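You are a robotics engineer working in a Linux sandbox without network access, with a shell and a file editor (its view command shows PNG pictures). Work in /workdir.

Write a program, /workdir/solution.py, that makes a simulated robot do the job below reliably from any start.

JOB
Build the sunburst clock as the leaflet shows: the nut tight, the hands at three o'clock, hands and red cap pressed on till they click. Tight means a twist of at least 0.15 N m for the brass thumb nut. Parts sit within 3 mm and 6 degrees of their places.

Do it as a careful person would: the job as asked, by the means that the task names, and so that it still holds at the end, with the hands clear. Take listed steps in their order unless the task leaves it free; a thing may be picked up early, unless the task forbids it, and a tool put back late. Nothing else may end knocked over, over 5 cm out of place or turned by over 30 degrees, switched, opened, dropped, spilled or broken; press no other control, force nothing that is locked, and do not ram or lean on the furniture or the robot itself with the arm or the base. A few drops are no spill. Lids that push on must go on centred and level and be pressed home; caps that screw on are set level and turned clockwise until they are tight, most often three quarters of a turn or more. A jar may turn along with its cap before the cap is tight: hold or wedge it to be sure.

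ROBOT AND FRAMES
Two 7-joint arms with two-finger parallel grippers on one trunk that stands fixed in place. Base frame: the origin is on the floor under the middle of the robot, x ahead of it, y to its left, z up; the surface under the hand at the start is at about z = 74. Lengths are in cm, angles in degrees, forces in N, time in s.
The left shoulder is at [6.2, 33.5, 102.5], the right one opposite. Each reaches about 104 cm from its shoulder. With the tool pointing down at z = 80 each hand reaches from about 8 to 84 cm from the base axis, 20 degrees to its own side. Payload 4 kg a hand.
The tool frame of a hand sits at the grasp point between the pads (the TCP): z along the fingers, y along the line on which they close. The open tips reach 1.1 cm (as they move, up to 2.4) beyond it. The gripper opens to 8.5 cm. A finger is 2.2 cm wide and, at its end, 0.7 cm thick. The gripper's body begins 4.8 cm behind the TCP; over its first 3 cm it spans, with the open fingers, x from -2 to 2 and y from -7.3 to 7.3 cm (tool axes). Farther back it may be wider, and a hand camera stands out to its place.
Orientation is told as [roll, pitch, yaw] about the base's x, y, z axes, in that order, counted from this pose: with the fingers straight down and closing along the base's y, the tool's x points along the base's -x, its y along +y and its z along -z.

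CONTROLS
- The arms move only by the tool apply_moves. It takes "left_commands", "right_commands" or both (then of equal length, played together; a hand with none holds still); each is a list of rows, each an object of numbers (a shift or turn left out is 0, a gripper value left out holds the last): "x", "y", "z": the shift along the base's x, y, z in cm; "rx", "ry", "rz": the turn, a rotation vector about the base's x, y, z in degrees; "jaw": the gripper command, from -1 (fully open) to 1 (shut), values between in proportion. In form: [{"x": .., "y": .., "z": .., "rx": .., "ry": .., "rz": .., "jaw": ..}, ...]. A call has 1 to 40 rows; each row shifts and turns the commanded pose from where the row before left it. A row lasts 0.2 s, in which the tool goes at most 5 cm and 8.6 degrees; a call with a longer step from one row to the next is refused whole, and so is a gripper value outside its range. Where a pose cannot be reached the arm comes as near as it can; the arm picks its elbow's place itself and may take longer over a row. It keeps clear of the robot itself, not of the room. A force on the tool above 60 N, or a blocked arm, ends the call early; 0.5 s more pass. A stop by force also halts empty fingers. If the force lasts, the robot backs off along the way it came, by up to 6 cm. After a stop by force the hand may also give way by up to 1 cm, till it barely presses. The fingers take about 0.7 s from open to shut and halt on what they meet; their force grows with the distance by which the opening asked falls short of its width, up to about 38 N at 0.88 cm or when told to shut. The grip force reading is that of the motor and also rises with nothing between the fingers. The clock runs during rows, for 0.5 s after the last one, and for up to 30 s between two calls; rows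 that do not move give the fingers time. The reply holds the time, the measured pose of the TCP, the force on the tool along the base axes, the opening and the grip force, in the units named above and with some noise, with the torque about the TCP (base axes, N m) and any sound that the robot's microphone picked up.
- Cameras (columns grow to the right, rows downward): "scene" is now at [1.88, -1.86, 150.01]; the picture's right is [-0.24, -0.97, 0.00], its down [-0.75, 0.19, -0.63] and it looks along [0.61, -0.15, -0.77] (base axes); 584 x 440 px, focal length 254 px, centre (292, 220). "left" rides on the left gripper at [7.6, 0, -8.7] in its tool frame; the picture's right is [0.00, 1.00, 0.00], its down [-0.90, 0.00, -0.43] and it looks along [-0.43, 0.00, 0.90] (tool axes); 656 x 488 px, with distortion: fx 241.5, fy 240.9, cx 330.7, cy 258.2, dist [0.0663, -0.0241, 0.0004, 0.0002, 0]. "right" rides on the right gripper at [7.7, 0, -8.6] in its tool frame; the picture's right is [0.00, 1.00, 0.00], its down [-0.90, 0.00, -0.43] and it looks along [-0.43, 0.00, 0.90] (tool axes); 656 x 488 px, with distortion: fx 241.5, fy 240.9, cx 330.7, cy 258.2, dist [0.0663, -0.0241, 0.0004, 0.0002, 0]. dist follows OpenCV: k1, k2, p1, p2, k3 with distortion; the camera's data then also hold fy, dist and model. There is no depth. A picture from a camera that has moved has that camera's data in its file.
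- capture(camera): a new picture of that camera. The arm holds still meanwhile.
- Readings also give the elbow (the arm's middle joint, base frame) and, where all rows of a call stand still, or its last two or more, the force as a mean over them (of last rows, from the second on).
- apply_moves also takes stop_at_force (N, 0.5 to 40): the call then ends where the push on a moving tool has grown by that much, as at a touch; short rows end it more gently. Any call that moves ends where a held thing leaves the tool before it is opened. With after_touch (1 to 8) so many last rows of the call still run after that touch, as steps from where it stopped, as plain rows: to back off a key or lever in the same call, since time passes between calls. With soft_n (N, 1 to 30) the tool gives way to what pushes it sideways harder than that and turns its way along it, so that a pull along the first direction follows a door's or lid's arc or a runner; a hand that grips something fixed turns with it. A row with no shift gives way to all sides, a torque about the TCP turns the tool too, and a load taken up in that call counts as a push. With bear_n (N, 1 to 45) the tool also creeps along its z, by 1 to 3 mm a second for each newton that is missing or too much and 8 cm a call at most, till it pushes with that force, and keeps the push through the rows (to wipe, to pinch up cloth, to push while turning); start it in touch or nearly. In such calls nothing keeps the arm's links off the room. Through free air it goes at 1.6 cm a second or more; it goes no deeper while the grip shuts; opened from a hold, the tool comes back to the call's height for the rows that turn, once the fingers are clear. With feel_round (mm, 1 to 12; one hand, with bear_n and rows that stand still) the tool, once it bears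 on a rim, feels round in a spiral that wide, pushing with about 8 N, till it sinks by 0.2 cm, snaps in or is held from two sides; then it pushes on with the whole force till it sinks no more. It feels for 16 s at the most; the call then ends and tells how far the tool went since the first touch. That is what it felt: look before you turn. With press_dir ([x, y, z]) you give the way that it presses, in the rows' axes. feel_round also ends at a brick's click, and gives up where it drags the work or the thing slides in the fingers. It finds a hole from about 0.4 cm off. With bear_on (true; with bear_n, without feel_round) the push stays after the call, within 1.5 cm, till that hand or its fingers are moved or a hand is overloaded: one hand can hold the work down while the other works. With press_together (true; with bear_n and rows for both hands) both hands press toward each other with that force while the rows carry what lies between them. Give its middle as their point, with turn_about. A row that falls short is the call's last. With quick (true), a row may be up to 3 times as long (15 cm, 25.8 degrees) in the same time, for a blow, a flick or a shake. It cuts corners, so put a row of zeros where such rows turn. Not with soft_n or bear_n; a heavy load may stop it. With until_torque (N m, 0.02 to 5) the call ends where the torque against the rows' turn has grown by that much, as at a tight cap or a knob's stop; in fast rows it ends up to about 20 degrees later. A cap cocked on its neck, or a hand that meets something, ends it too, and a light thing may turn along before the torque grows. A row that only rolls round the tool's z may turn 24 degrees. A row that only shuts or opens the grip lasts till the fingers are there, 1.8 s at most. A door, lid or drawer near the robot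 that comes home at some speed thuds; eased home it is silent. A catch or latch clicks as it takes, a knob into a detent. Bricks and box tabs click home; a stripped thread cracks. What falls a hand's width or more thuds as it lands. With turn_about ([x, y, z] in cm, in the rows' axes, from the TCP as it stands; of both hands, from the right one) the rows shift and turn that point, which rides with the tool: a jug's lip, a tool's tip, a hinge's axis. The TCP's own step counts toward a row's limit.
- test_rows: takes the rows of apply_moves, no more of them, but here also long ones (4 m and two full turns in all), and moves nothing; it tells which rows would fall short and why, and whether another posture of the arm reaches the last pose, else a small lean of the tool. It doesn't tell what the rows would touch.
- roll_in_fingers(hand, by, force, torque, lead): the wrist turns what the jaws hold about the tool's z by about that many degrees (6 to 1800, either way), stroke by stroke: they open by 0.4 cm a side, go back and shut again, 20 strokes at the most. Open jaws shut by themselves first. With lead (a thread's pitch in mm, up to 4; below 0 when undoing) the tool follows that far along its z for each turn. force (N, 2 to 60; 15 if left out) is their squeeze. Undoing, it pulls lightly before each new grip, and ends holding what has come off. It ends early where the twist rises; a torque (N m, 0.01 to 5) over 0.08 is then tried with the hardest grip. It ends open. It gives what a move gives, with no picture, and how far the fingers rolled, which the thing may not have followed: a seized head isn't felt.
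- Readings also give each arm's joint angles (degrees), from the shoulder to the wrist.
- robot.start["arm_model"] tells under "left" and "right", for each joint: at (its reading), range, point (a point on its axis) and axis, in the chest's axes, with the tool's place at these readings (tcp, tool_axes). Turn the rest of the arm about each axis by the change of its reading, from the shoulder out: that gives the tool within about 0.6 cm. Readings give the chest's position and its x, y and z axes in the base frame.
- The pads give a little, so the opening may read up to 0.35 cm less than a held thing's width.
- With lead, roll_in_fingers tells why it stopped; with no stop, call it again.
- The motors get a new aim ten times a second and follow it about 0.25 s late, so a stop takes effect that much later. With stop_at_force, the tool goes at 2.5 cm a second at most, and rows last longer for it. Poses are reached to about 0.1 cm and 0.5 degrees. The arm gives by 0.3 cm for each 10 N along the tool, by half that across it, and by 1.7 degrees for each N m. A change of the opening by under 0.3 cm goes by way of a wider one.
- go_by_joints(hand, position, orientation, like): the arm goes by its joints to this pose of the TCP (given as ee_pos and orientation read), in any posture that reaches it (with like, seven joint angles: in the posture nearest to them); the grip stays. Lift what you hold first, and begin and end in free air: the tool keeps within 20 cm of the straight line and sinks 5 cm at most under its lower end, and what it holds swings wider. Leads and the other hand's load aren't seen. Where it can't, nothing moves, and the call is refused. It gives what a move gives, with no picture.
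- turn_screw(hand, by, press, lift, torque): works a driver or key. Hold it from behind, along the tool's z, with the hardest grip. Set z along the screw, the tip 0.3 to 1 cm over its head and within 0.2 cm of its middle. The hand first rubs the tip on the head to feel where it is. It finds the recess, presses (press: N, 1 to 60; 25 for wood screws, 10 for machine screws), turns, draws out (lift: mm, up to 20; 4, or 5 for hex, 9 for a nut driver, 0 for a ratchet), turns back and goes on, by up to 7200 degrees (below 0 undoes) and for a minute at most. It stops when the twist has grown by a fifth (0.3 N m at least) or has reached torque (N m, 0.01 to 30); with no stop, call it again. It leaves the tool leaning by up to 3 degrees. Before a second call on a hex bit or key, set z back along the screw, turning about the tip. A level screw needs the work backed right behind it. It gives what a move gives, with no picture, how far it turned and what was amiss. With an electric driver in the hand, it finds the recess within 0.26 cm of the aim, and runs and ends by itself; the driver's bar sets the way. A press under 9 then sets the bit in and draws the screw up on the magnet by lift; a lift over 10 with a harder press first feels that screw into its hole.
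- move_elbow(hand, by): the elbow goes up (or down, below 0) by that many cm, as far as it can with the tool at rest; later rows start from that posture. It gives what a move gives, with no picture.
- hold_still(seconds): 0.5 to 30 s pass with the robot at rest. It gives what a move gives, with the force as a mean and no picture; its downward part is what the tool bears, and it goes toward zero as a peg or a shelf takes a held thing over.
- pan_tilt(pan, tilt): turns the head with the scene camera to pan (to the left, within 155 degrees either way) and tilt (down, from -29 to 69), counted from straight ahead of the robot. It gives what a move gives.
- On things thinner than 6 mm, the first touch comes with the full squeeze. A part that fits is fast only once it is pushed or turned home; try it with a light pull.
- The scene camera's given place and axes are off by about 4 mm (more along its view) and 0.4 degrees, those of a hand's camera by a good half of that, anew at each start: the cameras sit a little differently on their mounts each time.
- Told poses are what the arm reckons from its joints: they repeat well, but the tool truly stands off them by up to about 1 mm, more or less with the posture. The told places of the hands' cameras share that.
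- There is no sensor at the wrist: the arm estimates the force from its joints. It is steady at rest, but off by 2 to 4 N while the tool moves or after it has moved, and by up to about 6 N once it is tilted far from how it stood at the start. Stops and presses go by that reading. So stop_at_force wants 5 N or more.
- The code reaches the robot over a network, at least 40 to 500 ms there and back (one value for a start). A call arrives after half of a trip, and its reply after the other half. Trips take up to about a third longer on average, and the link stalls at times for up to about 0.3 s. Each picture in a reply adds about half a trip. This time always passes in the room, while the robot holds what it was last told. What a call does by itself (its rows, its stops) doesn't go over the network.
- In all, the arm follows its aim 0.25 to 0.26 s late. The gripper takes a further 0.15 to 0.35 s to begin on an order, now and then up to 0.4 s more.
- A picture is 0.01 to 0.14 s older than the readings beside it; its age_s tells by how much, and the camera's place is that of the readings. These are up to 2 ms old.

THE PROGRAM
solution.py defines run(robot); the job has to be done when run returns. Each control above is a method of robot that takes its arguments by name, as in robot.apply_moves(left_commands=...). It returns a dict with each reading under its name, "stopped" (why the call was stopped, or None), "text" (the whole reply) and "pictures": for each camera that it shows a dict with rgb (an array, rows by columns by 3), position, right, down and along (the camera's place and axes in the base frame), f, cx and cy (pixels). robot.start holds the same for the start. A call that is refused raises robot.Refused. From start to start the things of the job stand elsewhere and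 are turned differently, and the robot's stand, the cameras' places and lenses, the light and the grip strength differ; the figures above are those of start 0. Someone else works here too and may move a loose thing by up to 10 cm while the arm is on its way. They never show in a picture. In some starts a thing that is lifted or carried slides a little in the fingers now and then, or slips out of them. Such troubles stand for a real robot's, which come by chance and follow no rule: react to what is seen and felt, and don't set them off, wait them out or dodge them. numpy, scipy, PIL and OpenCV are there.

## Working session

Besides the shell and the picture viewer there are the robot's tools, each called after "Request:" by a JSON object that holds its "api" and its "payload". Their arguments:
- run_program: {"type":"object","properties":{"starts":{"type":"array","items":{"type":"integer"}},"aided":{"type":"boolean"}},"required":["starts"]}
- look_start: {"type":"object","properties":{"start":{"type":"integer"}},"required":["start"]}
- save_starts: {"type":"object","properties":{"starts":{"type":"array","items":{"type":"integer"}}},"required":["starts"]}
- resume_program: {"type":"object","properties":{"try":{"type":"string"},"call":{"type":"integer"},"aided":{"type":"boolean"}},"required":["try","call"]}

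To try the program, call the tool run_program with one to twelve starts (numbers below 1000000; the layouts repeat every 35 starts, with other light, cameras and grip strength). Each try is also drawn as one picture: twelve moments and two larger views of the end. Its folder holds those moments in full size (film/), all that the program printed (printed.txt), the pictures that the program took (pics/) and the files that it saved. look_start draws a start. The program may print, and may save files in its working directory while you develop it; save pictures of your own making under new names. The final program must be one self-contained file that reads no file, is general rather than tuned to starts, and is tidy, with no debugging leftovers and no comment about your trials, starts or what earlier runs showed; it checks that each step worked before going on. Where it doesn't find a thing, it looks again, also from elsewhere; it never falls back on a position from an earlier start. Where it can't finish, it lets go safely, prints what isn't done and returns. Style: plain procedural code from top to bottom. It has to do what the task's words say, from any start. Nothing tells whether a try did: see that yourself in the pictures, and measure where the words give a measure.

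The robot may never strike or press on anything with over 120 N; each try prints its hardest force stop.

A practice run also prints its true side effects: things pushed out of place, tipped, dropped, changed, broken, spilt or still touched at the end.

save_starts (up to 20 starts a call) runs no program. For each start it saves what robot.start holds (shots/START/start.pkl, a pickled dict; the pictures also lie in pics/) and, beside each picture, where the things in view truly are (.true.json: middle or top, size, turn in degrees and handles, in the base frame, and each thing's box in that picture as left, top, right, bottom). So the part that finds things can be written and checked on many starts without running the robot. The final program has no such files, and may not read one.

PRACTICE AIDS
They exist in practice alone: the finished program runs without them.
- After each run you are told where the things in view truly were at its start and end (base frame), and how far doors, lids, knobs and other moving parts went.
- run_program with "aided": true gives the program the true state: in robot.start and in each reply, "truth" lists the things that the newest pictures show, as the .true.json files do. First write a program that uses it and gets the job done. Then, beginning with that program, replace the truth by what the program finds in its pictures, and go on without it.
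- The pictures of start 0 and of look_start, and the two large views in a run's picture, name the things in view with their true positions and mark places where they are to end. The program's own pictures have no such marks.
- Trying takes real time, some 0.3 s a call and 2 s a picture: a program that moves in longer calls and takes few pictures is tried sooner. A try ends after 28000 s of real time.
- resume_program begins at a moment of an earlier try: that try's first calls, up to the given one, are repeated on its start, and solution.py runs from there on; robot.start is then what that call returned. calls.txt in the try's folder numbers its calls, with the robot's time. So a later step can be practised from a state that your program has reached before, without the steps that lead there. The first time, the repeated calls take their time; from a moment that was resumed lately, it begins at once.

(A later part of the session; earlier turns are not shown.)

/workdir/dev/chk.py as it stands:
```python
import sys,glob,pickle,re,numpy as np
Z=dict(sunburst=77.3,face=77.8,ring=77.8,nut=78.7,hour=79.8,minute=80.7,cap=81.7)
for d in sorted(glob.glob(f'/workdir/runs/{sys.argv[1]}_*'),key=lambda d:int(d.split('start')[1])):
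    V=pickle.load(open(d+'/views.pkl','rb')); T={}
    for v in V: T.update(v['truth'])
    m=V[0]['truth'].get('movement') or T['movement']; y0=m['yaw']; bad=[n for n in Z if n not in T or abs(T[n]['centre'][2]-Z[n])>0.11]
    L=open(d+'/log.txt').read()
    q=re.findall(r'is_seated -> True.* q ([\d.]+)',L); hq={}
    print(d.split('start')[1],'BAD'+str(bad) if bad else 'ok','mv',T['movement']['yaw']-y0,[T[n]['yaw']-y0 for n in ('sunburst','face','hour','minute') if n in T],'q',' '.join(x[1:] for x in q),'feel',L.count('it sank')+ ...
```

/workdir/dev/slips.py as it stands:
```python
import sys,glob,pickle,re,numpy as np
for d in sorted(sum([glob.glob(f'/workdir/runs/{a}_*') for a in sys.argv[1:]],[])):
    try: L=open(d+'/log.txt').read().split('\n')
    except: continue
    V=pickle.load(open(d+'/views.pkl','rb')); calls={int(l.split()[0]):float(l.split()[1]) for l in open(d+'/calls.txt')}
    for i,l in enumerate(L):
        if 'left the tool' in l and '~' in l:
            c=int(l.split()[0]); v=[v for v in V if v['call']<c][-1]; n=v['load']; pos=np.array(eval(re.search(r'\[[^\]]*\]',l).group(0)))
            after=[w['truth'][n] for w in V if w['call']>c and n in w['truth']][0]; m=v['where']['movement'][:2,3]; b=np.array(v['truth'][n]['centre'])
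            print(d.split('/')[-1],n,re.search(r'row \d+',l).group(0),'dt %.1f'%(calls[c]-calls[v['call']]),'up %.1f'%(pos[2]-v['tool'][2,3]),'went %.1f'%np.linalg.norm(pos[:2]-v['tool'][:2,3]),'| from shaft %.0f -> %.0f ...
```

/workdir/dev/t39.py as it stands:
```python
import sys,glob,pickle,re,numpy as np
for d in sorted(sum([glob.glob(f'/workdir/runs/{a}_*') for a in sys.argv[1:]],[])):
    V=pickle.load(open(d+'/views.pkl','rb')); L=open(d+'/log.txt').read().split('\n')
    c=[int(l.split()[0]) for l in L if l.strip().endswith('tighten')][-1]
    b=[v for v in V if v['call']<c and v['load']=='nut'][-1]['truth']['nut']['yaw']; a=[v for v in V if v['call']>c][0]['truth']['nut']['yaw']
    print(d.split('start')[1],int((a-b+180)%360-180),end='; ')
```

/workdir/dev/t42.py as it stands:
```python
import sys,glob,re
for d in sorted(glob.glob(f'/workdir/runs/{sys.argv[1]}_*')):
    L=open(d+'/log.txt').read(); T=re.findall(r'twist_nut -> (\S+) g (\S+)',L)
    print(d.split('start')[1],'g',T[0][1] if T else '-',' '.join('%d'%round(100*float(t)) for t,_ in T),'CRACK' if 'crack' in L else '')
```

Request:
{"api": "run_program", "payload": {"starts": [3,6017,6014,6019,6020,6021,6022,6023,6024,6025,6026,6027], "aided": true}}

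```text
start 3: the program ran to its end; ended at 936 s after 332 calls; force stops 0; side effects: none; picture: runs/050_start3/film.png
truly, at the start (base frame, cm): gold sunburst middle [62.8, 61.2, 75.7], turned 9.0 degrees; marble clock face middle [65.8, 20.7, 75.7], turned 29.0 degrees; purple spacer ring middle [75.7, 6.8, 75.2], turned 37.0 degrees; brass thumb nut middle [64.4, 8.3, 75.2], turned 150.0 degrees; short hour hand middle [45.9, 21.5, 75.2], turned 98.0 degrees; long minute hand middle [48.8, 14.6, 75.2], turned -4.0 degrees; red shaft cap middle [57.9, 2.7, 75.4], turned -172.0 degrees; clock movement middle [62.5, 40.0, 78.3], turned -90.0 degrees; blue project board middle [60.5, 40.0, 75.0], turned -90.0 degrees
truly, at the end (base frame, cm): gold sunburst middle [62.5, 39.9, 77.3], turned -92.0 degrees; marble clock face middle [62.5, 39.9, 77.8], turned -92.0 degrees; purple spacer ring middle [62.5, 39.9, 77.8], turned 33.0 degrees; brass thumb nut middle [62.5, 39.9, 78.7], turned 137.0 degrees; short hour hand middle [62.5, 38.5, 79.8], turned -91.0 degrees; long minute hand middle [64.8, 39.9, 80.7], turned -90.0 degrees; red shaft cap middle [62.5, 39.9, 81.7], turned -174.0 degrees; blue project board middle [60.5, 40.0, 75.0], turned -90.0 degrees; clock leaflet middle [93.4, 43.3, 87.3], turned -92.0 degrees
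done ['sunburst', 'face', 'ring', 'nut', 'hour', 'minute', 'cap'] t 936 cpu 54 calls 332
40 101 MOVED sunburst [62.8, 61.2, 75.7] call 37 -> [62.4, 70.9, 75.7] 0
40 101 TROUBLE the gold sunburst is no longer where it was

start 6017: the program ran to its end; ended at 746 s after 299 calls; force stops 0; side effects: none; picture: runs/050_start6017/film.png
truly, at the start (base frame, cm): gold sunburst middle [62.3, 71.6, 75.7], turned 137.0 degrees; marble clock face middle [72.4, 38.2, 75.7], turned -167.0 degrees; purple spacer ring middle [81.6, 24.8, 75.2], turned 85.0 degrees; brass thumb nut middle [63.1, 15.8, 75.2], turned 44.0 degrees; short hour hand middle [49.8, 38.2, 75.2], turned -54.0 degrees; long minute hand middle [57.1, 28.1, 75.2], turned -179.0 degrees; red shaft cap middle [52.6, 16.8, 75.4], turned -65.0 degrees; blue project board middle [65.5, 50.0, 75.0], turned -90.0 degrees; clock movement middle [67.5, 50.0, 78.3], turned -90.0 degrees
truly, at the end (base frame, cm): gold sunburst middle [67.5, 50.0, 77.3], turned -92.0 degrees; marble clock face middle [67.5, 50.0, 77.8], turned -92.0 degrees; purple spacer ring middle [67.5, 49.9, 77.8], turned 80.0 degrees; brass thumb nut middle [67.5, 50.0, 78.7], turned 17.0 degrees; short hour hand middle [67.5, 48.6, 79.8], turned -92.0 degrees; long minute hand middle [69.8, 50.0, 80.7], turned -90.0 degrees; red shaft cap middle [67.5, 50.0, 81.7], turned -67.0 degrees; blue project board middle [65.5, 50.0, 75.0], turned -90.0 degrees; clock leaflet middle [97.0, 55.5, 87.3], turned -89.0 degrees
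done ['sunburst', 'face', 'ring', 'nut', 'hour', 'minute', 'cap'] t 746 cpu 43 calls 299

start 6014: the program ran to its end; ended at 830 s after 361 calls; force stops 0; side effects: none; picture: runs/050_start6014/film.png
truly, at the start (base frame, cm): gold sunburst middle [85.5, 0.1, 75.7], turned -144.0 degrees; marble clock face middle [65.5, -28.3, 75.7], turned 133.0 degrees; purple spacer ring middle [36.5, -42.5, 74.4], turned -172.0 degrees; brass thumb nut middle [48.6, -37.4, 75.2], turned -90.0 degrees; short hour hand middle [59.0, -13.6, 75.2], turned -125.0 degrees; long minute hand middle [47.8, -27.8, 75.2], turned -91.0 degrees; red shaft cap middle [39.0, -25.2, 75.4], turned 149.0 degrees; clock leaflet middle [87.9, -42.7, 87.3], turned -133.0 degrees
truly, at the end (base frame, cm): gold sunburst middle [72.5, -15.9, 77.3], turned -138.0 degrees; marble clock face middle [72.5, -15.9, 77.8], turned -138.0 degrees; purple spacer ring middle [72.5, -15.9, 77.8], turned -133.0 degrees; brass thumb nut middle [72.5, -16.0, 78.7], turned -110.0 degrees; short hour hand middle [71.4, -16.9, 79.8], turned -138.0 degrees; long minute hand middle [74.0, -17.6, 80.7], turned -137.0 degrees; red shaft cap middle [72.5, -16.0, 81.7], turned 146.0 degrees; blue project board middle [71.1, -14.5, 75.0], turned -135.0 degrees; clock leaflet middle [87.9, -42.7, 87.3], turned -133.0 degrees
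done ['sunburst', 'face', 'ring', 'nut', 'hour', 'minute', 'cap'] t 830 cpu 47 calls 361
54 114 MOVED hour [59.0, -13.6, 75.2] call 51 -> [63.1, -17.3, 75.2] 0
54 114 TROUBLE the hour hand is no longer where it was

start 6019: the program ran to its end; ended at 826 s after 326 calls; force stops 0; side effects: none; picture: runs/050_start6019/film.png
truly, at the start (base frame, cm): gold sunburst middle [82.0, 2.6, 75.7], turned -57.0 degrees; marble clock face middle [60.8, -34.6, 75.7], turned -120.0 degrees; purple spacer ring middle [58.8, -49.9, 75.2], turned 86.0 degrees; brass thumb nut middle [44.2, -35.7, 75.2], turned -155.0 degrees; short hour hand middle [53.5, -21.5, 75.2], turned -135.0 degrees; long minute hand middle [49.4, -19.2, 75.2], turned -28.0 degrees; red shaft cap middle [48.3, -26.0, 75.4], turned 53.0 degrees; blue project board middle [71.1, -14.5, 75.0], turned -135.0 degrees; clock movement middle [72.5, -15.9, 78.3], turned -135.0 degrees
truly, at the end (base frame, cm): gold sunburst middle [72.5, -15.9, 77.3], turned -136.0 degrees; marble clock face middle [72.5, -15.8, 77.8], turned -136.0 degrees; purple spacer ring middle [72.5, -15.9, 77.8], turned 85.0 degrees; brass thumb nut middle [72.5, -15.9, 78.7], turned -169.0 degrees; short hour hand middle [71.5, -16.9, 79.8], turned -136.0 degrees; long minute hand middle [74.1, -17.5, 80.7], turned -135.0 degrees; red shaft cap middle [72.5, -15.9, 81.7], turned 58.0 degrees; clock movement middle [72.5, -15.9, 78.3], turned -135.0 degrees; blue project board middle [71.1, -14.5, 75.0], turned -135.0 degrees; clock leaflet middle [95.2, -35.8, 87.3], turned -124.0 degrees
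done ['sunburst', 'face', 'ring', 'nut', 'hour', 'minute', 'cap'] t 826 cpu 42 calls 326
264 692 MOVED minute [49.4, -19.2, 75.2] call 261 -> [55.1, -21.3, 75.2] 0
264 692 TROUBLE the minute hand is no longer where it was

start 6020: the program ran to its end; ended at 708 s after 286 calls; force stops 0; side effects: none; picture: runs/050_start6020/film.png
truly, at the start (base frame, cm): gold sunburst middle [95.5, 4.6, 75.7], turned -52.0 degrees; marble clock face middle [62.1, -37.1, 75.7], turned 148.0 degrees; purple spacer ring middle [45.7, -18.7, 75.2], turned -41.0 degrees; brass thumb nut middle [44.1, -36.9, 75.2], turned 71.0 degrees; short hour hand middle [54.6, -16.7, 75.2], turned -58.0 degrees; long minute hand middle [47.5, -27.1, 75.2], turned -135.0 degrees; red shaft cap middle [39.1, -23.3, 75.4], turned -47.0 degrees; clock movement middle [72.5, -15.9, 78.3], turned -135.0 degrees; blue project board middle [71.1, -14.5, 75.0], turned -135.0 degrees; clock leaflet middle [87.8, -41.2, 87.3], turned -138.0 degrees
truly, at the end (base frame, cm): gold sunburst middle [72.5, -15.9, 77.3], turned -138.0 degrees; marble clock face middle [72.5, -15.9, 77.8], turned -138.0 degrees; purple spacer ring middle [72.5, -15.9, 77.8], turned -46.0 degrees; brass thumb nut middle [72.5, -15.9, 78.7], turned 53.0 degrees; short hour hand middle [71.5, -16.9, 79.8], turned -138.0 degrees; long minute hand middle [74.0, -17.6, 80.7], turned -137.0 degrees; red shaft cap middle [72.5, -15.9, 81.7], turned -49.0 degrees; clock movement middle [72.5, -15.9, 78.3], turned -135.0 degrees; blue project board middle [71.1, -14.5, 75.0], turned -135.0 degrees; clock leaflet middle [87.8, -41.2, 87.3], turned -138.0 degrees
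done ['sunburst', 'face', 'ring', 'nut', 'hour', 'minute', 'cap'] t 708 cpu 39 calls 286

start 6021: the program ran to its end; ended at 755 s after 299 calls; force stops 0; side effects: none; picture: runs/050_start6021/film.png
truly, at the start (base frame, cm): gold sunburst middle [67.8, 73.0, 75.7], turned 69.0 degrees; marble clock face middle [71.5, 35.8, 75.7], turned -88.0 degrees; purple spacer ring middle [50.2, 10.8, 75.2], turned -103.0 degrees; brass thumb nut middle [62.7, 10.7, 75.2], turned 51.0 degrees; short hour hand middle [53.9, 31.0, 75.2], turned -161.0 degrees; long minute hand middle [59.5, 21.5, 75.2], turned 122.0 degrees; red shaft cap middle [58.3, 7.2, 74.9], turned -17.0 degrees; blue project board middle [65.5, 50.0, 75.0], turned -90.0 degrees; clock movement middle [67.5, 50.0, 78.3], turned -90.0 degrees
truly, at the end (base frame, cm): gold sunburst middle [67.4, 50.0, 77.3], turned -92.0 degrees; marble clock face middle [67.4, 50.0, 77.8], turned -92.0 degrees; purple spacer ring middle [67.4, 50.0, 77.8], turned -107.0 degrees; brass thumb nut middle [67.5, 50.0, 78.7], turned 31.0 degrees; short hour hand middle [67.4, 48.6, 79.8], turned -91.0 degrees; long minute hand middle [69.7, 50.0, 80.7], turned -91.0 degrees; red shaft cap middle [67.5, 50.0, 81.7], turned -17.0 degrees; blue project board middle [65.5, 50.0, 75.0], turned -90.0 degrees; clock leaflet middle [97.0, 42.4, 87.3], turned -84.0 degrees
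done ['sunburst', 'face', 'ring', 'nut', 'hour', 'minute', 'cap'] t 755 cpu 44 calls 299

start 6022: the program ran to its end; ended at 940 s after 385 calls; force stops 0; side effects: none; picture: runs/050_start6022/film.png
truly, at the start (base frame, cm): gold sunburst middle [95.0, 10.4, 75.7], turned 4.0 degrees; marble clock face middle [68.1, -27.9, 75.7], turned -139.0 degrees; purple spacer ring middle [62.6, -16.1, 75.2], turned 119.0 degrees; brass thumb nut middle [44.3, -46.1, 75.2], turned 112.0 degrees; short hour hand middle [53.9, -18.4, 75.2], turned -64.0 degrees; long minute hand middle [44.7, -19.4, 75.2], turned -26.0 degrees; red shaft cap middle [35.3, -28.9, 75.4], turned -57.0 degrees
truly, at the end (base frame, cm): gold sunburst middle [72.5, -15.9, 77.3], turned -139.0 degrees; marble clock face middle [72.5, -15.9, 77.8], turned -139.0 degrees; purple spacer ring middle [72.5, -15.9, 77.8], turned 113.0 degrees; brass thumb nut middle [72.5, -15.9, 78.7], turned 89.0 degrees; short hour hand middle [71.4, -16.9, 79.8], turned -138.0 degrees; long minute hand middle [74.0, -17.6, 80.7], turned -138.0 degrees; red shaft cap middle [72.5, -15.9, 81.7], turned -61.0 degrees; clock movement middle [72.5, -15.9, 78.3], turned -135.0 degrees; blue project board middle [71.1, -14.5, 75.0], turned -135.0 degrees; clock leaflet middle [99.6, -29.8, 87.3], turned -128.0 degrees
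done ['sunburst', 'face', 'ring', 'nut', 'hour', 'minute', 'cap'] t 940 cpu 55 calls 385

start 6023: the program ran to its end; ended at 768 s after 301 calls; force stops 0; side effects: none; picture: runs/050_start6023/film.png
truly, at the start (base frame, cm): gold sunburst middle [62.8, 61.2, 75.7], turned 9.0 degrees; marble clock face middle [65.8, 20.7, 75.7], turned 29.0 degrees; purple spacer ring middle [75.7, 6.8, 75.2], turned 37.0 degrees; brass thumb nut middle [64.4, 8.3, 75.2], turned 150.0 degrees; short hour hand middle [45.9, 21.5, 75.2], turned 98.0 degrees; long minute hand middle [48.8, 14.6, 75.2], turned -4.0 degrees; red shaft cap middle [57.9, 2.7, 75.4], turned -172.0 degrees; clock movement middle [62.5, 40.0, 78.3], turned -90.0 degrees; blue project board middle [60.5, 40.0, 75.0], turned -90.0 degrees
truly, at the end (base frame, cm): gold sunburst middle [62.5, 40.0, 77.3], turned -92.0 degrees; marble clock face middle [62.5, 40.0, 77.8], turned -93.0 degrees; purple spacer ring middle [62.5, 40.0, 77.8], turned 32.0 degrees; brass thumb nut middle [62.5, 40.0, 78.7], turned 130.0 degrees; short hour hand middle [62.5, 38.6, 79.8], turned -91.0 degrees; long minute hand middle [64.8, 39.9, 80.7], turned -91.0 degrees; red shaft cap middle [62.5, 40.0, 81.7], turned -174.0 degrees; blue project board middle [60.5, 40.0, 75.0], turned -90.0 degrees; clock leaflet middle [93.4, 43.3, 87.3], turned -92.0 degrees
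done ['sunburst', 'face', 'ring', 'nut', 'hour', 'minute', 'cap'] t 768 cpu 49 calls 301

start 6024: the program ran to its end; ended at 834 s after 316 calls; force stops 0; side effects: none; picture: runs/050_start6024/film.png
truly, at the start (base frame, cm): gold sunburst middle [97.2, 10.2, 75.7], turned 84.0 degrees; marble clock face middle [59.6, -29.5, 75.7], turned -120.0 degrees; purple spacer ring middle [45.7, -46.1, 75.2], turned 178.0 degrees; brass thumb nut middle [43.1, -38.3, 75.2], turned 44.0 degrees; short hour hand middle [51.7, -11.6, 75.2], turned 177.0 degrees; long minute hand middle [45.9, -25.6, 75.2], turned -69.0 degrees; red shaft cap middle [37.5, -27.9, 75.4], turned -7.0 degrees
truly, at the end (base frame, cm): gold sunburst middle [72.6, -15.9, 77.3], turned -137.0 degrees; marble clock face middle [72.6, -15.9, 77.8], turned -137.0 degrees; purple spacer ring middle [72.6, -16.0, 77.8], turned 175.0 degrees; brass thumb nut middle [72.5, -15.9, 78.7], turned 9.0 degrees; short hour hand middle [71.5, -16.9, 79.8], turned -136.0 degrees; long minute hand middle [74.1, -17.6, 80.7], turned -136.0 degrees; red shaft cap middle [72.5, -15.9, 81.7], turned -7.0 degrees; clock movement middle [72.5, -15.9, 78.3], turned -135.0 degrees; blue project board middle [71.1, -14.5, 75.0], turned -135.0 degrees; clock leaflet middle [97.8, -34.5, 87.3], turned -141.0 degrees
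done ['sunburst', 'face', 'ring', 'nut', 'hour', 'minute', 'cap'] t 834 cpu 55 calls 316

start 6025: the program ran to its end; ended at 666 s after 259 calls; force stops 0; side effects: none; picture: runs/050_start6025/film.png
truly, at the start (base frame, cm): gold sunburst middle [62.9, 68.2, 75.7], turned -71.0 degrees; marble clock face middle [75.1, 1.0, 75.7], turned 0.0 degrees; purple spacer ring middle [55.1, 3.4, 75.2], turned 65.0 degrees; brass thumb nut middle [65.0, -1.7, 75.2], turned -166.0 degrees; short hour hand middle [50.8, 25.7, 75.2], turned 89.0 degrees; long minute hand middle [49.6, 16.6, 75.2], turned 1.0 degrees; red shaft cap middle [60.5, 9.1, 75.4], turned -14.0 degrees; clock movement middle [67.5, 40.0, 78.3], turned -90.0 degrees; blue project board middle [65.5, 40.0, 75.0], turned -90.0 degrees
truly, at the end (base frame, cm): gold sunburst middle [67.6, 40.0, 77.3], turned -92.0 degrees; marble clock face middle [67.5, 40.0, 77.8], turned -92.0 degrees; purple spacer ring middle [67.6, 40.0, 77.8], turned 67.0 degrees; brass thumb nut middle [67.5, 40.0, 78.7], turned 169.0 degrees; short hour hand middle [67.5, 38.6, 79.8], turned -91.0 degrees; long minute hand middle [69.8, 39.9, 80.7], turned -91.0 degrees; red shaft cap middle [67.5, 40.0, 81.7], turned -16.0 degrees; blue project board middle [65.5, 40.0, 75.0], turned -90.0 degrees; clock leaflet middle [97.6, 48.3, 87.3], turned -83.0 degrees
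done ['sunburst', 'face', 'ring', 'nut', 'hour', 'minute', 'cap'] t 666 cpu 43 calls 259

start 6026: the program ran to its end; ended at 793 s after 301 calls; force stops 0; side effects: none; picture: runs/050_start6026/film.png
truly, at the start (base frame, cm): gold sunburst middle [82.7, 2.4, 75.7], turned 55.0 degrees; marble clock face middle [57.6, -34.2, 75.7], turned -152.0 degrees; purple spacer ring middle [58.6, -50.8, 75.1], turned 61.0 degrees; brass thumb nut middle [40.3, -40.5, 75.2], turned 85.0 degrees; short hour hand middle [55.6, -19.7, 75.2], turned -162.0 degrees; long minute hand middle [47.7, -20.6, 75.2], turned -40.0 degrees; red shaft cap middle [42.8, -26.5, 75.4], turned 78.0 degrees; blue project board middle [71.1, -14.5, 75.0], turned -135.0 degrees; clock movement middle [72.5, -15.9, 78.3], turned -135.0 degrees
truly, at the end (base frame, cm): gold sunburst middle [72.5, -16.0, 77.3], turned -136.0 degrees; marble clock face middle [72.5, -16.0, 77.8], turned -136.0 degrees; purple spacer ring middle [72.5, -16.0, 77.8], turned 60.0 degrees; brass thumb nut middle [72.5, -16.0, 78.7], turned 59.0 degrees; short hour hand middle [71.5, -16.9, 79.8], turned -136.0 degrees; long minute hand middle [74.0, -17.6, 80.7], turned -136.0 degrees; red shaft cap middle [72.5, -16.0, 81.7], turned 77.0 degrees; clock movement middle [72.5, -16.0, 78.3], turned -135.0 degrees; blue project board middle [71.1, -14.5, 75.0], turned -135.0 degrees; clock leaflet middle [88.5, -39.9, 87.3], turned -135.0 degrees
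done ['sunburst', 'face', 'ring', 'nut', 'hour', 'minute', 'cap'] t 793 cpu 51 calls 301
79 186 MOVED face [57.6, -34.2, 75.7] call 76 -> [65.1, -31.8, 75.7] 0
79 186 TROUBLE the clock face is no longer where it was

start 6027: the program ran to its end; ended at 863 s after 336 calls; force stops 0; side effects: none; picture: runs/050_start6027/film.png
truly, at the start (base frame, cm): gold sunburst middle [85.7, -1.6, 75.7], turned -15.0 degrees; marble clock face middle [63.3, -31.5, 75.7], turned -161.0 degrees; purple spacer ring middle [49.1, -34.7, 75.2], turned 160.0 degrees; brass thumb nut middle [43.8, -42.1, 75.2], turned -156.0 degrees; short hour hand middle [54.2, -15.6, 75.2], turned 100.0 degrees; long minute hand middle [49.4, -25.0, 75.2], turned -156.0 degrees; red shaft cap middle [38.7, -33.0, 75.4], turned 104.0 degrees; blue project board middle [71.1, -14.5, 75.0], turned -135.0 degrees; clock movement middle [72.5, -15.9, 78.3], turned -135.0 degrees
truly, at the end (base frame, cm): gold sunburst middle [72.5, -15.9, 77.3], turned -138.0 degrees; marble clock face middle [72.5, -15.9, 77.8], turned -138.0 degrees; purple spacer ring middle [72.5, -16.0, 77.8], turned 154.0 degrees; brass thumb nut middle [72.5, -16.0, 78.7], turned -176.0 degrees; short hour hand middle [71.5, -16.9, 79.8], turned -138.0 degrees; long minute hand middle [74.0, -17.6, 80.7], turned -137.0 degrees; red shaft cap middle [72.5, -16.0, 81.7], turned 102.0 degrees; clock movement middle [72.5, -16.0, 78.3], turned -135.0 degrees; blue project board middle [71.1, -14.5, 75.0], turned -135.0 degrees; clock leaflet middle [99.6, -28.8, 87.3], turned -130.0 degrees
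done ['sunburst', 'face', 'ring', 'nut', 'hour', 'minute', 'cap'] t 863 cpu 45 calls 336
```

```bash
cd /workdir && python3 dev/t39.py 050; echo; python3 dev/t42.py 050; python3 dev/slips.py 050; python3 dev/chk.py 050 | cut -c1-130
```

```text
3 -26; 6014 -21; 6017 -28; 6019 -16; 6020 -19; 6021 -20; 6022 -25; 6023 -21; 6024 -26; 6025 -26; 6026 -28; 6027 -21; 
3 g 44.0 10 18 8 4 28 28 21 33 16 22 23 
6014 g 25.7 16 11 24 24 17 15 11 5 16 20 17 16 7 -19 4 0 29 17 17 17 16 19 1 5 21 27 
6017 g 43.9 20 29 21 21 14 5 20 33 28 37 
6019 g 20.9 -2 18 10 12 7 4 -8 4 -2 6 12 -8 30 7 4 0 22 19 19 6 23 13 5 0 12 1 29 -1 
6020 g 30.1 21 23 8 7 4 6 30 13 17 16 7 13 -5 28 20 24 
6021 g 29.8 27 3 8 10 12 46 38 31 
6022 g 26.5 14 -4 27 20 12 12 19 12 14 2 13 13 19 11 20 4 8 14 0 1 17 13 2 9 13 11 6 10 
6023 g 39.9 24 27 23 12 14 -2 15 10 31 
6024 g 41.9 21 23 22 25 24 
6025 g 39.5 15 3 13 23 24 24 31 
6026 g 40.2 15 13 8 19 23 29 34 27 
6027 g 23.5 9 7 5 22 19 13 11 10 10 1 15 21 18 8 11 8 9 3 14 23 9 13 9 11 4 6 14 19 
050_start3 sunburst row 15 dt 4.9 up 5.2 went 14.0 | from shaft 31 -> 22 moved 8.6 tilt 0 z 75.7
050_start3 face row 8 dt 3.7 up 3.6 went 3.3 | from shaft 20 -> 20 moved 0.3 tilt 0 z 75.7
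050_start6023 face row 13 dt 4.3 up 4.8 went 9.3 | from shaft 20 -> 17 moved 2.7 tilt 0 z 75.7
050_start6024 minute row 14 dt 4.1 up 3.8 went 15.4 | from shaft 28 -> 20 moved 8.8 tilt 0 z 75.2
3 ok mv 0.0 [-2.0, -2.0, -1.0, 0.0] q .77 .76 .82 .48 .72 .71 .91 .77 .78 .47 .49 feel 1 tw []
6014 ok mv 0.0 [-3.0, -3.0, -3.0, -2.0] q .78 .81 .84 .51 .77 .74 .91 .77 .82 .44 .54 feel 0 tw []
6017 ok mv 0.0 [-2.0, -2.0, -2.0, 0.0] q .78 .80 .80 .50 .75 .70 .91 .78 .79 .38 .49 feel 0 tw []
6019 ok mv 0.0 [-1.0, -1.0, -1.0, 0.0] q .77 .81 .79 .55 .65 .69 .90 .77 .78 .42 .51 feel 0 tw []
6020 ok mv 0.0 [-3.0, -3.0, -3.0, -2.0] q .77 .85 .83 .48 .73 .73 .94 .77 .83 .46 .50 feel 0 tw []
6021 ok mv 0.0 [-2.0, -2.0, -1.0, -1.0] q .76 .80 .82 .49 .79 .70 .92 .78 .79 .41 .49 feel 1 tw []
6022 ok mv 0.0 [-4.0, -4.0, -3.0, -3.0] q .78 .81 .78 .67 .69 .72 .90 .77 .80 .37 .50 feel 0 tw []
6023 ok mv 0.0 [-2.0, -3.0, -1.0, -1.0] q .77 .76 .74 .42 .72 .67 .88 .76 .73 .41 .46 feel 0 tw []
6024 ok mv 0.0 [-2.0, -2.0, -1.0, -1.0] q .77 .74 .79 .50 .70 .72 .92 .77 .76 .44 .50 feel 0 tw []
6025 ok mv 0.0 [-2.0, -2.0, -1.0, -1.0] q .78 .80 .77 .42 .75 .70 .91 .78 .80 .45 .51 feel 0 tw []
6026 ok mv 0.0 [-1.0, -1.0, -1.0, -1.0] q .78 .82 .81 .63 .73 .74 .89 .78 .81 .40 .53 feel 0 tw []
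6027 ok mv 0.0 [-3.0, -3.0, -3.0, -2.0] q .78 .83 .81 .57 .71 .72 .92 .77 .84 .37 .51 feel 0 tw []
```

```bash
cd /workdir/dev && cp -r src src_050 && ./mk.sh final && cat src/b_see.py
```

```text
1375 ../solution.py
# ---------------------------------------------------------------- pictures

def make_view(picture):
    u, _, v = np.linalg.svd(np.array([picture["right"], picture["down"], picture["along"]], float))
    return SimpleNamespace(camera=pose((u @ v).T, picture["position"]), tool=None, width=None,
                           focal=np.array([picture["f"], picture.get("fy", picture["f"])]),
                           centre=np.array([picture["cx"], picture["cy"]]),
                           dist=np.array(picture.get("dist", np.zeros(5)), float),
                           rgb=cv2.GaussianBlur(np.asarray(picture["rgb"], np.float32), (0, 0), 0.6))


def project(view, points):
    """The pixels of points in the base frame."""
    q = (points - view.camera[:3, 3]) @ view.camera[:3, :3]
    x, y = (np.clip(q[..., i] / np.maximum(q[..., 2], 1e-3), -1.8, 1.8) for i in (0, 1))
    k, r2 = view.dist, x * x + y * y
    gain = 1 + r2 * (k[0] + r2 * (k[1] + r2 * k[4]))
    u = x * gain + 2 * k[2] * x * y + k[3] * (r2 + 2 * x * x)
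    v = y * gain + 2 * k[3] * x * y + k[2] * (r2 + 2 * y * y)
    return np.where((r2 < 3)[..., None], np.stack([u, v], -1) * view.focal + view.centre, -1e3)


def sample(image, pixels):
    grid = pixels.reshape(len(pixels), -1, 2).astype(np.float32)
    values = cv2.remap(image, grid[..., 0], grid[..., 1], cv2.INTER_LINEAR)
    return values.reshape(pixels.shape[:-1] + image.shape[2:])


def tip_length(width):
    """How far the finger tips reach beyond the grasp point."""
    return np.interp(width, [2.1, 2.9, 4.25, 6.4, 8.5], [2.4, 2.34, 2.2, 1.77, 1.08])


def in_sight(view, points):
    """Which points are in the picture and not behind the gripper."""
    pixels = project(view, points)
    seen = ((pixels > 6) & (pixels < np.array(view.rgb.shape[1::-1]) - 7)).all(-1)
    if view.tool is not None:
        to_tool = inverse(view.tool)
        eye, q = apply(to_tool, view.camera[:3, 3]), apply(to_tool, points)
        for x in (1.2, 0.4, -0.4, -1.2):
            share = (eye[0] - x) / np.maximum(eye[0] - q[..., 0], 1e-6)
            y = np.abs(eye[1] + share * (q[..., 1] - eye[1])) - view.width / 2
            back = tip_length(view.width) - eye[2] - share * (q[..., 2] - eye[2])
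            finger = (back > -0.15) & (y > -0.12 - 0.3 * np.maximum(back - 3.5, 0)) & (y < 1.1 + 1.2 * back)
            seen &= (share >= 1) | ~(finger | (back > tip_length(view.width) + 3.2))
    return seen


def board_raster(step, half, z=0.0):
    x, y = np.meshgrid(np.arange(-half[0], half[0] + 0.01, step), np.arange(-half[1], half[1] + 0.01, step))
    return apply(S.board, np.stack([x, y, np.full_like(x, z)], -1))


def sort_colours(view):
    """Balance the picture on the board's blue and rate each pixel for the colours of the kit."""
    spots = board_raster(1.0, BOARD_HALF - 1)
    colours = sample(view.rgb, project(view, spots))[in_sight(view, spots)]
    colours = colours[colours[:, 1] > 1.08 * colours[:, 0] + 3]
    light = np.median(colours[:, 1]) if len(colours) > 20 else 150.0
    colours = colours[colours.max(1) < 245]
    gain = BOARD_HUE / np.median(colours / colours[:, 1:2], 0) if len(colours) > 20 else np.ones(3)
    burnt = ramp(view.rgb.max(2), 243, 254)
    balanced = view.rgb * (1 + (1 - burnt[..., None]) * (gain - 1))
    hue, sat, value = cv2.split(cv2.cvtColor(balanced.astype(np.float32), cv2.COLOR_RGB2HSV))
    sat = sat * value / (value + 6)

    def near(middle, half):
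        return ramp(np.abs(wrap(hue - middle)), half + 6, half - 6)

    vivid = ramp(sat * (1 + 1.2 * burnt), 0.14, 0.26)
    warm = near(45, 22)
    gold = warm * ramp(sat, 0.48, 0.62)
    white = (1 - vivid) * ramp(value / light, 0.5, 0.95)
    glare = (1 - vivid) * ramp(value / min(1.6 * light, 250), 0.8, 1)
    tones = {"blue": near(200, 35) * vivid, "gold": gold, "white": white,
             "brass": np.minimum(0.55 * warm * vivid + 0.45 * gold + glare, 1),
             "purple": near(283, 32) * ramp(sat, 0.15, 0.3),
             "red": near(355, 18) * ramp(sat, 0.2, 0.4),
             "dark": np.maximum((1 - vivid) * ramp(value / light, 1.7, 0.5), ramp(value / light, 0.3, 0.15))}
    tones["black"] = tones["dark"] / (1 + 3 * value / light)
    view.tones = {colour: tone.astype(np.float32) for colour, tone in tones.items()}


# ---------------------------------------------------------------- fitting poses to pictures

def peak_of(curve, score):
    """For each row, the best index by score, and the curve's peak there to a fraction of a step."""
    rows, i = np.arange(len(curve)), score[:, 1:-1].argmax(1) + 1
    before, at, after = curve[rows, i - 1], curve[rows, i], curve[rows, i + 1]
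    return i, np.clip(0.5 * (before - after) / np.minimum(before - 2 * at + after, -1e-9), -1, 1)


def fit_pose(find_marks, T, pivot, spread, reaches):
    """Move T so that its marks fall on what the pictures show; spread tells how far it may be off.

    find_marks(T, reach) lists (view, points, normals in the picture, gaps in pixels, weights).
    """
    total, prior = np.zeros(6), np.asarray(spread, float) ** -2
    for reach in reaches:
        rows, gaps, weights = [np.zeros((0, 6))], [[]], [[]]
        for view, points, normals, gap, weight in find_marks(nudged(T, total, pivot), reach):
            pixels = project(view, points)
            slope = np.stack([((project(view, points + 0.01 * e) - pixels) * normals).sum(1) * 100
                              for e in np.eye(3)], 1)
            rows.append(np.c_[slope, np.radians(np.cross(points - pivot - total[:3], slope))])
            gaps.append(gap)
            weights.append(weight)
        J, gaps, weights = np.vstack(rows), np.concatenate(gaps), np.concatenate(weights)
        step = np.zeros(6)
        for scale in reach * np.array([1, 0.6, 0.4, 0.3, 0.3]):
            weighted = J.T * (2 * weights / (1 + ((J @ step - gaps) / scale) ** 2))
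            step = np.linalg.solve(weighted @ J + np.diag(prior), weighted @ gaps - prior * total)
        total += step
    return nudged(T, total, pivot)


def grid_marks(view, board, reach):
    """Where the board's grid lines are seen, up to reach / 10 cm from where they are expected."""
    lines = [(x, y, 1, 0) for x in range(-40, 41, 2) for y in range(-14, 15, 2)]
    lines = np.array(lines + [(x, y, 0, 1) for x in range(-39, 40, 2) for y in range(-15, 16, 2)], float)
    points = apply(board, np.c_[lines[:, :2] * GRID, np.zeros(len(lines))])
    across = lines[:, 2:] @ board[:3, :2].T
    along = np.cross(board[:3, 2], across)
    pixels = project(view, points)
    normals = unit(project(view, points + 0.1 * along) - pixels)[:, ::-1] * [1, -1]
    zoom = ((project(view, points + 0.1 * across) - pixels) * normals).sum(1) * 10
    use = in_sight(view, points) & (np.abs(zoom) > 5)
    if not use.any():
        return []
    points, across, along, normals, zoom = (a[use] for a in (points, across, along, normals, zoom))
    offsets = np.linspace(-0.92, 0.92, 47)
    patch = project(view, points[:, None, None] + across[:, None, None] * offsets[:, None, None]
                    + along[:, None, None] * np.linspace(-0.7, 0.7, 7)[:, None])
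    shade = np.log(sample(view.rgb, patch)[..., :2].sum(-1) + 5).mean(2)
    ridge = ndimage.gaussian_filter1d(shade, 1.1) - ndimage.gaussian_filter1d(shade, 4.5, mode="nearest")
    on_board = ndimage.minimum_filter1d(sample(view.tones["blue"], patch).mean(2), 11) > 0.6
    crest = ridge == ndimage.maximum_filter1d(ridge, 3)
    score = ridge * (on_board & crest & (np.abs(offsets) <= reach / 10))
    i, fraction = peak_of(ridge, score)
    return [(view, points, normals, (offsets[i] + 0.04 * fraction) * zoom, 1.0 * (score.max(1) > 0.012))]


def locate_camera(view, spread):
    """Correct the camera's pose by the grid. Returns how many pieces of line agree with it."""
    seen = fit_pose(lambda T, reach: grid_marks(view, T, reach), S.board, view.camera[:3, 3],
                    [spread] * 3 + [1.5 * spread] * 3, (7, 4, 2) if spread > 0.3 else (5, 2))
    view.camera = S.board @ inverse(seen) @ view.camera
    return sum(weight[np.abs(gap) < 0.8].sum() for *_, gap, weight in grid_marks(view, S.board, 2))


def outline(view, T, kind, points):
    """Evenly spaced points on the outline of one shape, with their outward normals in the picture."""
    points = apply(T, points)
    if kind == "solid":
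        points = points[cv2.convexHull(project(view, points).astype(np.float32), returnPoints=False).ravel()]
    points = np.r_[points, points[:1]]
    pixels = project(view, points)
    sides = np.diff(pixels, axis=0)
    outward = np.sign((pixels[:-1, 0] * sides[:, 1] - pixels[:-1, 1] * sides[:, 0]).sum())
    lengths = np.linalg.norm(sides, axis=1) + 1e-9
    ends = np.cumsum(lengths)
    total = ends[-2] if kind == "open" else ends[-1]
    count = int(np.clip(total / 2.5, 8, 200))
    at = (np.arange(count) + 0.5) * total / count
    i = np.searchsorted(ends, at)
    spaced = points[i + 1] + ((ends[i] - at) / lengths[i])[:, None] * (points[i] - points[i + 1])
    return spaced, unit(sides[i])[:, ::-1] * [1, -1] * outward * (-1 if kind == "hole" else 1)


def edge_marks(views, shapes, T, reach):
    """For each shape and view, the edges found within reach pixels of the outline."""
    marks = []
    offsets = np.arange(-np.ceil(reach) - 3, np.ceil(reach) + 3.5)
    for view in views:
        for kind, colour, points in shapes:
            if not in_sight(view, apply(T, points)).any():
                continue
            points, normals = outline(view, T, kind, points)
            use = in_sight(view, points)
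            if not use.any():
                continue
            points, normals = points[use], normals[use]
            patch = (project(view, points)[:, None, None] + normals[:, None, None] * offsets[:, None, None]
                     + (normals[:, ::-1] * [1, -1])[:, None, None] * np.array([[-1], [0], [1]]))
            rgb = sample(view.rgb, patch).mean(2)
            change = ndimage.gaussian_filter1d(rgb - 0.55 * rgb.mean(2, keepdims=True), 0.8, 1, 1, mode="nearest")
            edge = np.linalg.norm(change, axis=2) / (rgb.mean((1, 2))[:, None] + 25)
            tone = sample(view.tones[colour], patch).mean(2)
            light = rgb.sum(2) + 1
            if kind == "hole":
                tone = tone * light / light.max(1, keepdims=True)
            elif colour == "dark":
                tone = tone * (light.min(1, keepdims=True) + 30) / (light + 30)
            inner, outer = np.roll(tone, 2, 1), np.roll(tone, -2, 1)
            likely = np.clip(2.5 * (inner - outer), 0, 1) * 0.7 + 0.3 * ramp(inner, 0.1, 0.5)
            crest = edge == ndimage.maximum_filter1d(edge, 3)
            weight = np.tanh(edge / 0.06) * likely * crest * (np.abs(offsets) <= reach)
            i, fraction = peak_of(edge, weight * np.exp(-0.5 * (offsets / reach) ** 2))
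            marks.append((view, points, normals, offsets[i] + fraction, weight[np.arange(len(i)), i]))
    return marks


def match(name, views, T):
    """How well the part at this pose agrees with the views, from 0 to 1, in the worst of them."""
    hidden = ("flat", "hole") if 60 < tilt_of(T) < 120 else ("hole",) * bool(on_shaft(T))
    shapes = [shape for shape in PARTS[name].shapes if shape[0] not in hidden]
    scores = []
    for view in views:
        marks = edge_marks([view], shapes, T, 2)
        rated = [weight * np.exp(-0.5 * (gap / 1.2) ** 2) for *_, gap, weight in marks]
        count = sum(len(r) for r in rated)
        whole = sum(len(outline(view, T, kind, points)[0]) for kind, _, points in shapes) if count else 1
        scores.append(sum(r.sum() for r in rated) / max(count, 0.45 * whole))
    return min(scores)


def refine(name, views, T, spread, reaches=(6, 4, 3, 2, 2)):
    """Fit the part's outline to the views. Returns its pose and how well it matches."""
    part = PARTS[name]
    fitted = fit_pose(lambda at, reach: edge_marks(views, part.shapes, at, reach), T,
                      apply(T, [0, 0, part.height / 2]), spread, reaches)
    if not part.marks:
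        fitted = fitted @ level_pose(0, 0, 0, -yaw_of(inverse(T) @ fitted))
    return fitted, match(name, views, fitted)


def match_of(fit):
    return fit[1]


LYING = (1, 1, 0.001, 0.01, 0.01, 15)  # spreads for a part that lies flat at a known height
SLIDING = (0.2, 0.2, 0.7, 0.01, 0.01, 15)  # for one that sits level on the shaft at some height
FREE = (1, 1, 0.7, 20, 20, 20)


def refine_turned(name, views, T, pivot, spread):
    """As refine, for a part that may have swung about this point by up to 36 degrees."""
    part = PARTS[name]
    if not part.marks:
        return refine(name, views, T, spread)
    marks = np.vstack([points for _, weight, points in part.marks if weight > 0])

    def rating(fit):
        return fit[1] * (0.3 + np.mean([in_sight(view, apply(fit[0], marks)) for view in views]))

    starts = [nudged(T, np.r_[0, 0, 0, a * T[:3, 2]], pivot) for a in range(-36, 37, 4 if part.plate else 6)]
    return max((refine(name, views, start, spread) for start in starts), key=rating)


def best_yaw(name, view, T):
    """Turn the part about its own axis so that its marks fit the picture."""
    if not PARTS[name].marks:
        return T
    yaws = np.arange(0, 360, 3)
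    axes = T[:3, :3] @ turn(yaws[:, None] * [0, 0, 1])
    score = 0
    for colour, weight, points in PARTS[name].marks:
        spots = np.einsum("nij,kj->nki", axes, points) + T[:3, 3]
        tone = sample(view.tones[colour], project(view, spots)) * in_sight(view, spots)
        score = score + weight * tone.mean(1)
    return T @ level_pose(0, 0, 0, yaws[ndimage.gaussian_filter1d(score, 1, mode="wrap").argmax()])


def quarter_turn(views, T, z, rate):
    """Turn T by quarters so that the pin's place rates best; also returns by how much it wins."""
    scores = np.zeros(4)
    for view in views:
        for i, (x, y) in enumerate(PIN * QUARTERS):
            spots = apply(T, np.stack([circle(0.1, z, x, y), circle(0.55, z, x, y)]))
            scores[i] += rate(view, project(view, spots)) * in_sight(view, spots).all() / len(views)
    return T @ level_pose(0, 0, 0, -90 * scores.argmax()), np.diff(np.sort(scores))[-1]


def hole_darkness(view, pixels):
    middle, around = sample(view.rgb[..., 0], pixels).mean(1) + 10
    return 1 - middle / around


def pin_shine(view, pixels):
    return sample(view.tones["brass"], pixels)[0].mean()


def on_shaft(T):
    return "movement" in S.where and apart(T, S.where["movement"]) < 0.6


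def beyond_edge(point):
    """How far a point lies outside the board, and the level way outward from there."""
    local = apply(inverse(S.board), point)[:2]
    beyond = np.abs(local) - BOARD_HALF
    way = np.sign(local) * unit(np.maximum(beyond, 1e-3 * (beyond == beyond.max())))
    return beyond @ np.abs(way), S.board[:3, :2] @ way


def height_at(points, margin=0.0, skip=None):
    """Top of the table and of the known things within the margin of these points."""
    x, y, _ = np.moveaxis(apply(inverse(S.board), points), -1, 0)
    over_board = (np.abs(x) < BOARD_HALF[0] + 0.1) & (np.abs(y) < BOARD_HALF[1] + 0.1)
    leaflet = (np.abs(x) < 30 + margin) * (TABLE_TOP + 2 * (y + margin - 19.5))
    top = np.maximum(np.where(over_board, BOARD_TOP, TABLE_TOP), leaflet)
    for name, T in S.where.items():
        for bump_x, bump_y, radius, height in PARTS[name].bumps if name != skip else []:
            bump = apply(T, [bump_x, bump_y, height])
            near = np.hypot(points[..., 0] - bump[0], points[..., 1] - bump[1]) < radius + margin
            top = np.maximum(top, near * (max(bump[2], T[2, 3]) + radius * np.linalg.norm(T[2, :2])))
    return top


def resting_place(name, view, point):
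    """Where the part lies whose top is seen in line with this point: on the clock, board or table."""
    eye, part = view.camera[:3, 3], PARTS[name]

    def lying_at(z):
        place = eye + (point - eye) * (z + part.height - eye[2]) / (point[2] - eye[2])
        return level_pose(*place[:2], z, yaw_of(S.board))

    levels = [(part.seat, 0.6)] if "movement" in S.where else []
    levels += [(PARTS[n].seat + 0.5, PARTS[n].span - 1) for n in ("face", "sunburst") if n in S.done and n != name]
    for height, radius in levels:
        if apart(lying_at(BOARD_TOP + height), S.where["movement"]) < radius:
            return lying_at(BOARD_TOP + height)
    return lying_at(BOARD_TOP if beyond_edge(point)[0] < part.radius / 2 else TABLE_TOP)


def tipped(name, T):
    """The part at this place, tipped over the board's edge with its rim on the table."""
    radius, tilts = PARTS[name].radius, np.radians(np.arange(1, 50, 0.2))
    beyond, outward = beyond_edge(T[:3, 3])
    tilt = tilts[np.abs(radius * np.sin(tilts) + beyond * np.tan(tilts) - BOARD_TOP + TABLE_TOP).argmin()]
    axes = turn(np.cross([0, 0, np.degrees(tilt)], outward)) @ turn([0, 0, yaw_of(T)])
    return pose(axes, [*T[:2, 3], TABLE_TOP + radius * np.sin(tilt)])


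def away_from_clock(T):
    return unit((T - S.where["movement"])[:3, 3] * [1, 1, 0])


def on_rim(name, centre, yaw):
    """The part standing on its rim, with its x axis up."""
    axes = turn(yaw * UP) @ turn([0, -90, 0])
    return pose(axes, centre - axes @ [0, 0, PARTS[name].height / 2])


def tumbled(name, view, T):
    """Other ways in which a part seen at the flat pose T may lie: propped on the clock, or on its rim."""
    part, eye = PARTS[name], view.camera[:3, 3]
    sight = apply(T, [0, 0, part.height / 2]) - eye

    def in_line(z):
        return eye + sight * (z - eye[2]) / sight[2]

    if part.plate:
        return [pose(turn(tilt * np.cross(UP, away_from_clock(T))) @ T[:3, :3],
                     in_line(BOARD_TOP + part.span * np.sin(np.radians(tilt)))) for tilt in (10, 20, 30)]
    if part.marks or apart(T, S.where["movement"]) < PARTS["sunburst"].span:
        return []
    return [on_rim(name, in_line(T[2, 3] + part.radius), yaw) for yaw in range(0, 180, 30)]


def detect(name, view):
    """Look for a part in the whole picture. Returns its rough pose and its match."""
    part, step = PARTS[name], 0.5 if PARTS[name].radius > 2 else 0.2
    spots = board_raster(step, BOARD_HALF + [9, 5], part.height)
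    seen = in_sight(view, spots) & (np.linalg.norm(spots - view.camera[:3, 3], axis=-1) < 55)
    seen = seen.astype(np.float32)
    tone = sample(view.tones[part.colour], project(view, spots)) * seen
    inner = part.span - 1 if name == "sunburst" else part.radius + 0.45
    n = int((inner + 1) / step) + 1
    radius = step * np.hypot(*np.mgrid[-n:n + 1, -n:n + 1])
    contrast = 0
    for sign, kernel in ((1, radius < part.radius), (-1, (radius > inner) & (radius < inner + 1))):
        kernel = (kernel / kernel.sum()).astype(np.float32)
        sums = [cv2.filter2D(a, -1, kernel, borderType=cv2.BORDER_CONSTANT) for a in (tone, seen)]
        contrast = contrast + sign * sums[0] / np.maximum(sums[1], 0.7 if sign > 0 else 0.2)
    peaks = np.argwhere((contrast == ndimage.maximum_filter(contrast, n)) & (contrast > 0.12))
    peaks = sorted(peaks, key=lambda p: -contrast[tuple(p)])[:3 if part.radius > 2 else 10]
    starts = [resting_place(name, view, spots[tuple(peak)]) for peak in peaks]
    if name in ORDER and name in S.where and on_shaft(S.where[name]):
        starts.append(seat_of(name))
    rival = {"hour": "minute", "minute": "hour"}.get(name)
    best = None, 0.0
    for start in starts:
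        T, score = refine(name, [view], best_yaw(name, view, start), LYING)
        if S.troubles and score < 0.55:
            fits = [refine(name, [view], best_yaw(name, view, other), FREE, (12, 9, 6, 4, 3, 2, 2))
                    for other in tumbled(name, view, start)]
            T, score = max([(T, score)] + [fit for fit in fits if fit[1] > max(score + 0.15, 0.45)], key=match_of)
        score *= in_sight(view, apply(T, circle(part.radius, part.height))).mean() ** 0.5
        if not on_shaft(T) and height_at(T[:3, 3], 0.3, name) > max(T[2, 3], BOARD_TOP) + 0.3:
            score *= 0.5
        if score > best[1]:
            if not rival or refine(rival, [view], best_yaw(rival, view, start), LYING)[1] < score:
                best = T, score
    return best


def measure(name, views, sightings):
    """The part's pose from two views in which it was sighted, however it lies, and its match."""
    part = PARTS[name]
    middle = np.array([0, 0, part.height / 2])
    eyes = [view.camera[:3, 3] for view in views]
    ways = [unit(apply(T, 1.4 * middle) - eye) for T, eye in zip(sightings, eyes)]
    across = [np.eye(3) - np.outer(way, way) for way in ways]
    centre = np.linalg.solve(sum(across), sum(a @ eye for a, eye in zip(across, eyes))) - 0.4 * middle
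    fits = [refine(name, views, T, LYING) for T in sightings]
    if abs(beyond_edge(centre)[0]) < part.radius + 1:
        yaw = yaw_of(max(fits, key=match_of)[0])
        on_board, on_table = (refine(name, views, level_pose(*centre[:2], z, yaw), LYING)
                              for z in (BOARD_TOP, TABLE_TOP))
        on_edge = level_pose(*centre, yaw), 0
        for _ in range(3):
            on_edge = refine(name, views, tipped(name, on_edge[0]), LYING)
        fits = [fit for fit, low, high in ((on_board, -99, 0.1), (on_edge, -0.4, part.radius),
                                           (on_table, part.radius - 0.12, 99))
                if low < beyond_edge(fit[0][:3, 3])[0] < high] or fits
    T, score = max(fits, key=match_of)
    if on_shaft(T) and not part.plate:
        T, score = refine(name, views, level_pose(*centre[:2], centre[2] - middle[2], yaw_of(T)), SLIDING)
    elif score < 0.5 or part.plate or tilt_of(T) > 60:
        tilts = [30 * turn(a * UP)[0] for a in range(0, 360, 60) if not part.plate]
        axes = [turn(tilt) @ turn(yaw_of(T) * UP) for tilt in [[0, 0, 0]] + tilts]
        if part.pointer is not None:
            axes.append(axes[0] @ turn(180 * turn(part.pointer * UP)[:, 0]))
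        starts = [T, *sightings] + [pose(R, centre - R @ middle) for R in axes]
        free = max((refine(name, views, start, FREE) for start in starts), key=match_of)
        if free[1] > score + (0.12 if tilt_of(T) < 3 else 0):
            T, score = free
    if S.troubles and not part.marks and not on_shaft(T):
        centre[2] = height_at(centre, skip=name) + part.radius
        standing = max((refine(name, views, on_rim(name, centre, yaw), LYING) for yaw in range(0, 360, 30)),
                       key=match_of)
        if standing[1] > score + 0.16 * (score > 0.6) or tilt_of(T) > 60:
            T, score = standing
    if name == "sunburst":
        T, lead = quarter_turn(views, T, 0.5, hole_darkness)
        score *= lead > 0.08
    return T, score


def board_in(view):
    """The board's rough pose in a picture of the whole scene, and the share of it that shows."""
    x, y = np.meshgrid(np.arange(160), np.arange(-130, 130))
    spots = np.stack([x, y, np.full(x.shape, BOARD_TOP)], -1)
    colours = sample(view.rgb / view.rgb.mean((0, 1)), project(view, spots))
    tint = (colours[..., 2] - colours[..., 0]) / (colours[..., 2] + colours[..., 0] + 0.1)
    blue_not_wood = (ramp(tint, 0.07, 0.15) - ramp(-tint, 0.07, 0.15)).astype(np.float32)
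    around = np.moveaxis(np.mgrid[-50:51, -50:51][::-1], 0, -1)
    best = None, 0.0
    for yaw in range(-180, 0):
        beyond = (np.abs(around @ turn([0, 0, yaw])[:2, :2]) - BOARD_HALF).max(-1)
        kernel = (1.5 * ramp(beyond, 0.5, -0.5) - 0.5 * (beyond < 3)).astype(np.float32)
        scores = cv2.filter2D(blue_not_wood, -1, kernel, borderType=cv2.BORDER_CONSTANT) / (4 * BOARD_HALF.prod())
        if scores.max() > best[1]:
            best = level_pose(*spots.reshape(-1, 3)[scores.argmax()], yaw), scores.max()
    if best[0] is not None and best[0][:2, 1] @ best[0][:2, 3] < 0:
        return best[0] @ level_pose(0, 0, 0, 180), best[1]
    return best
```

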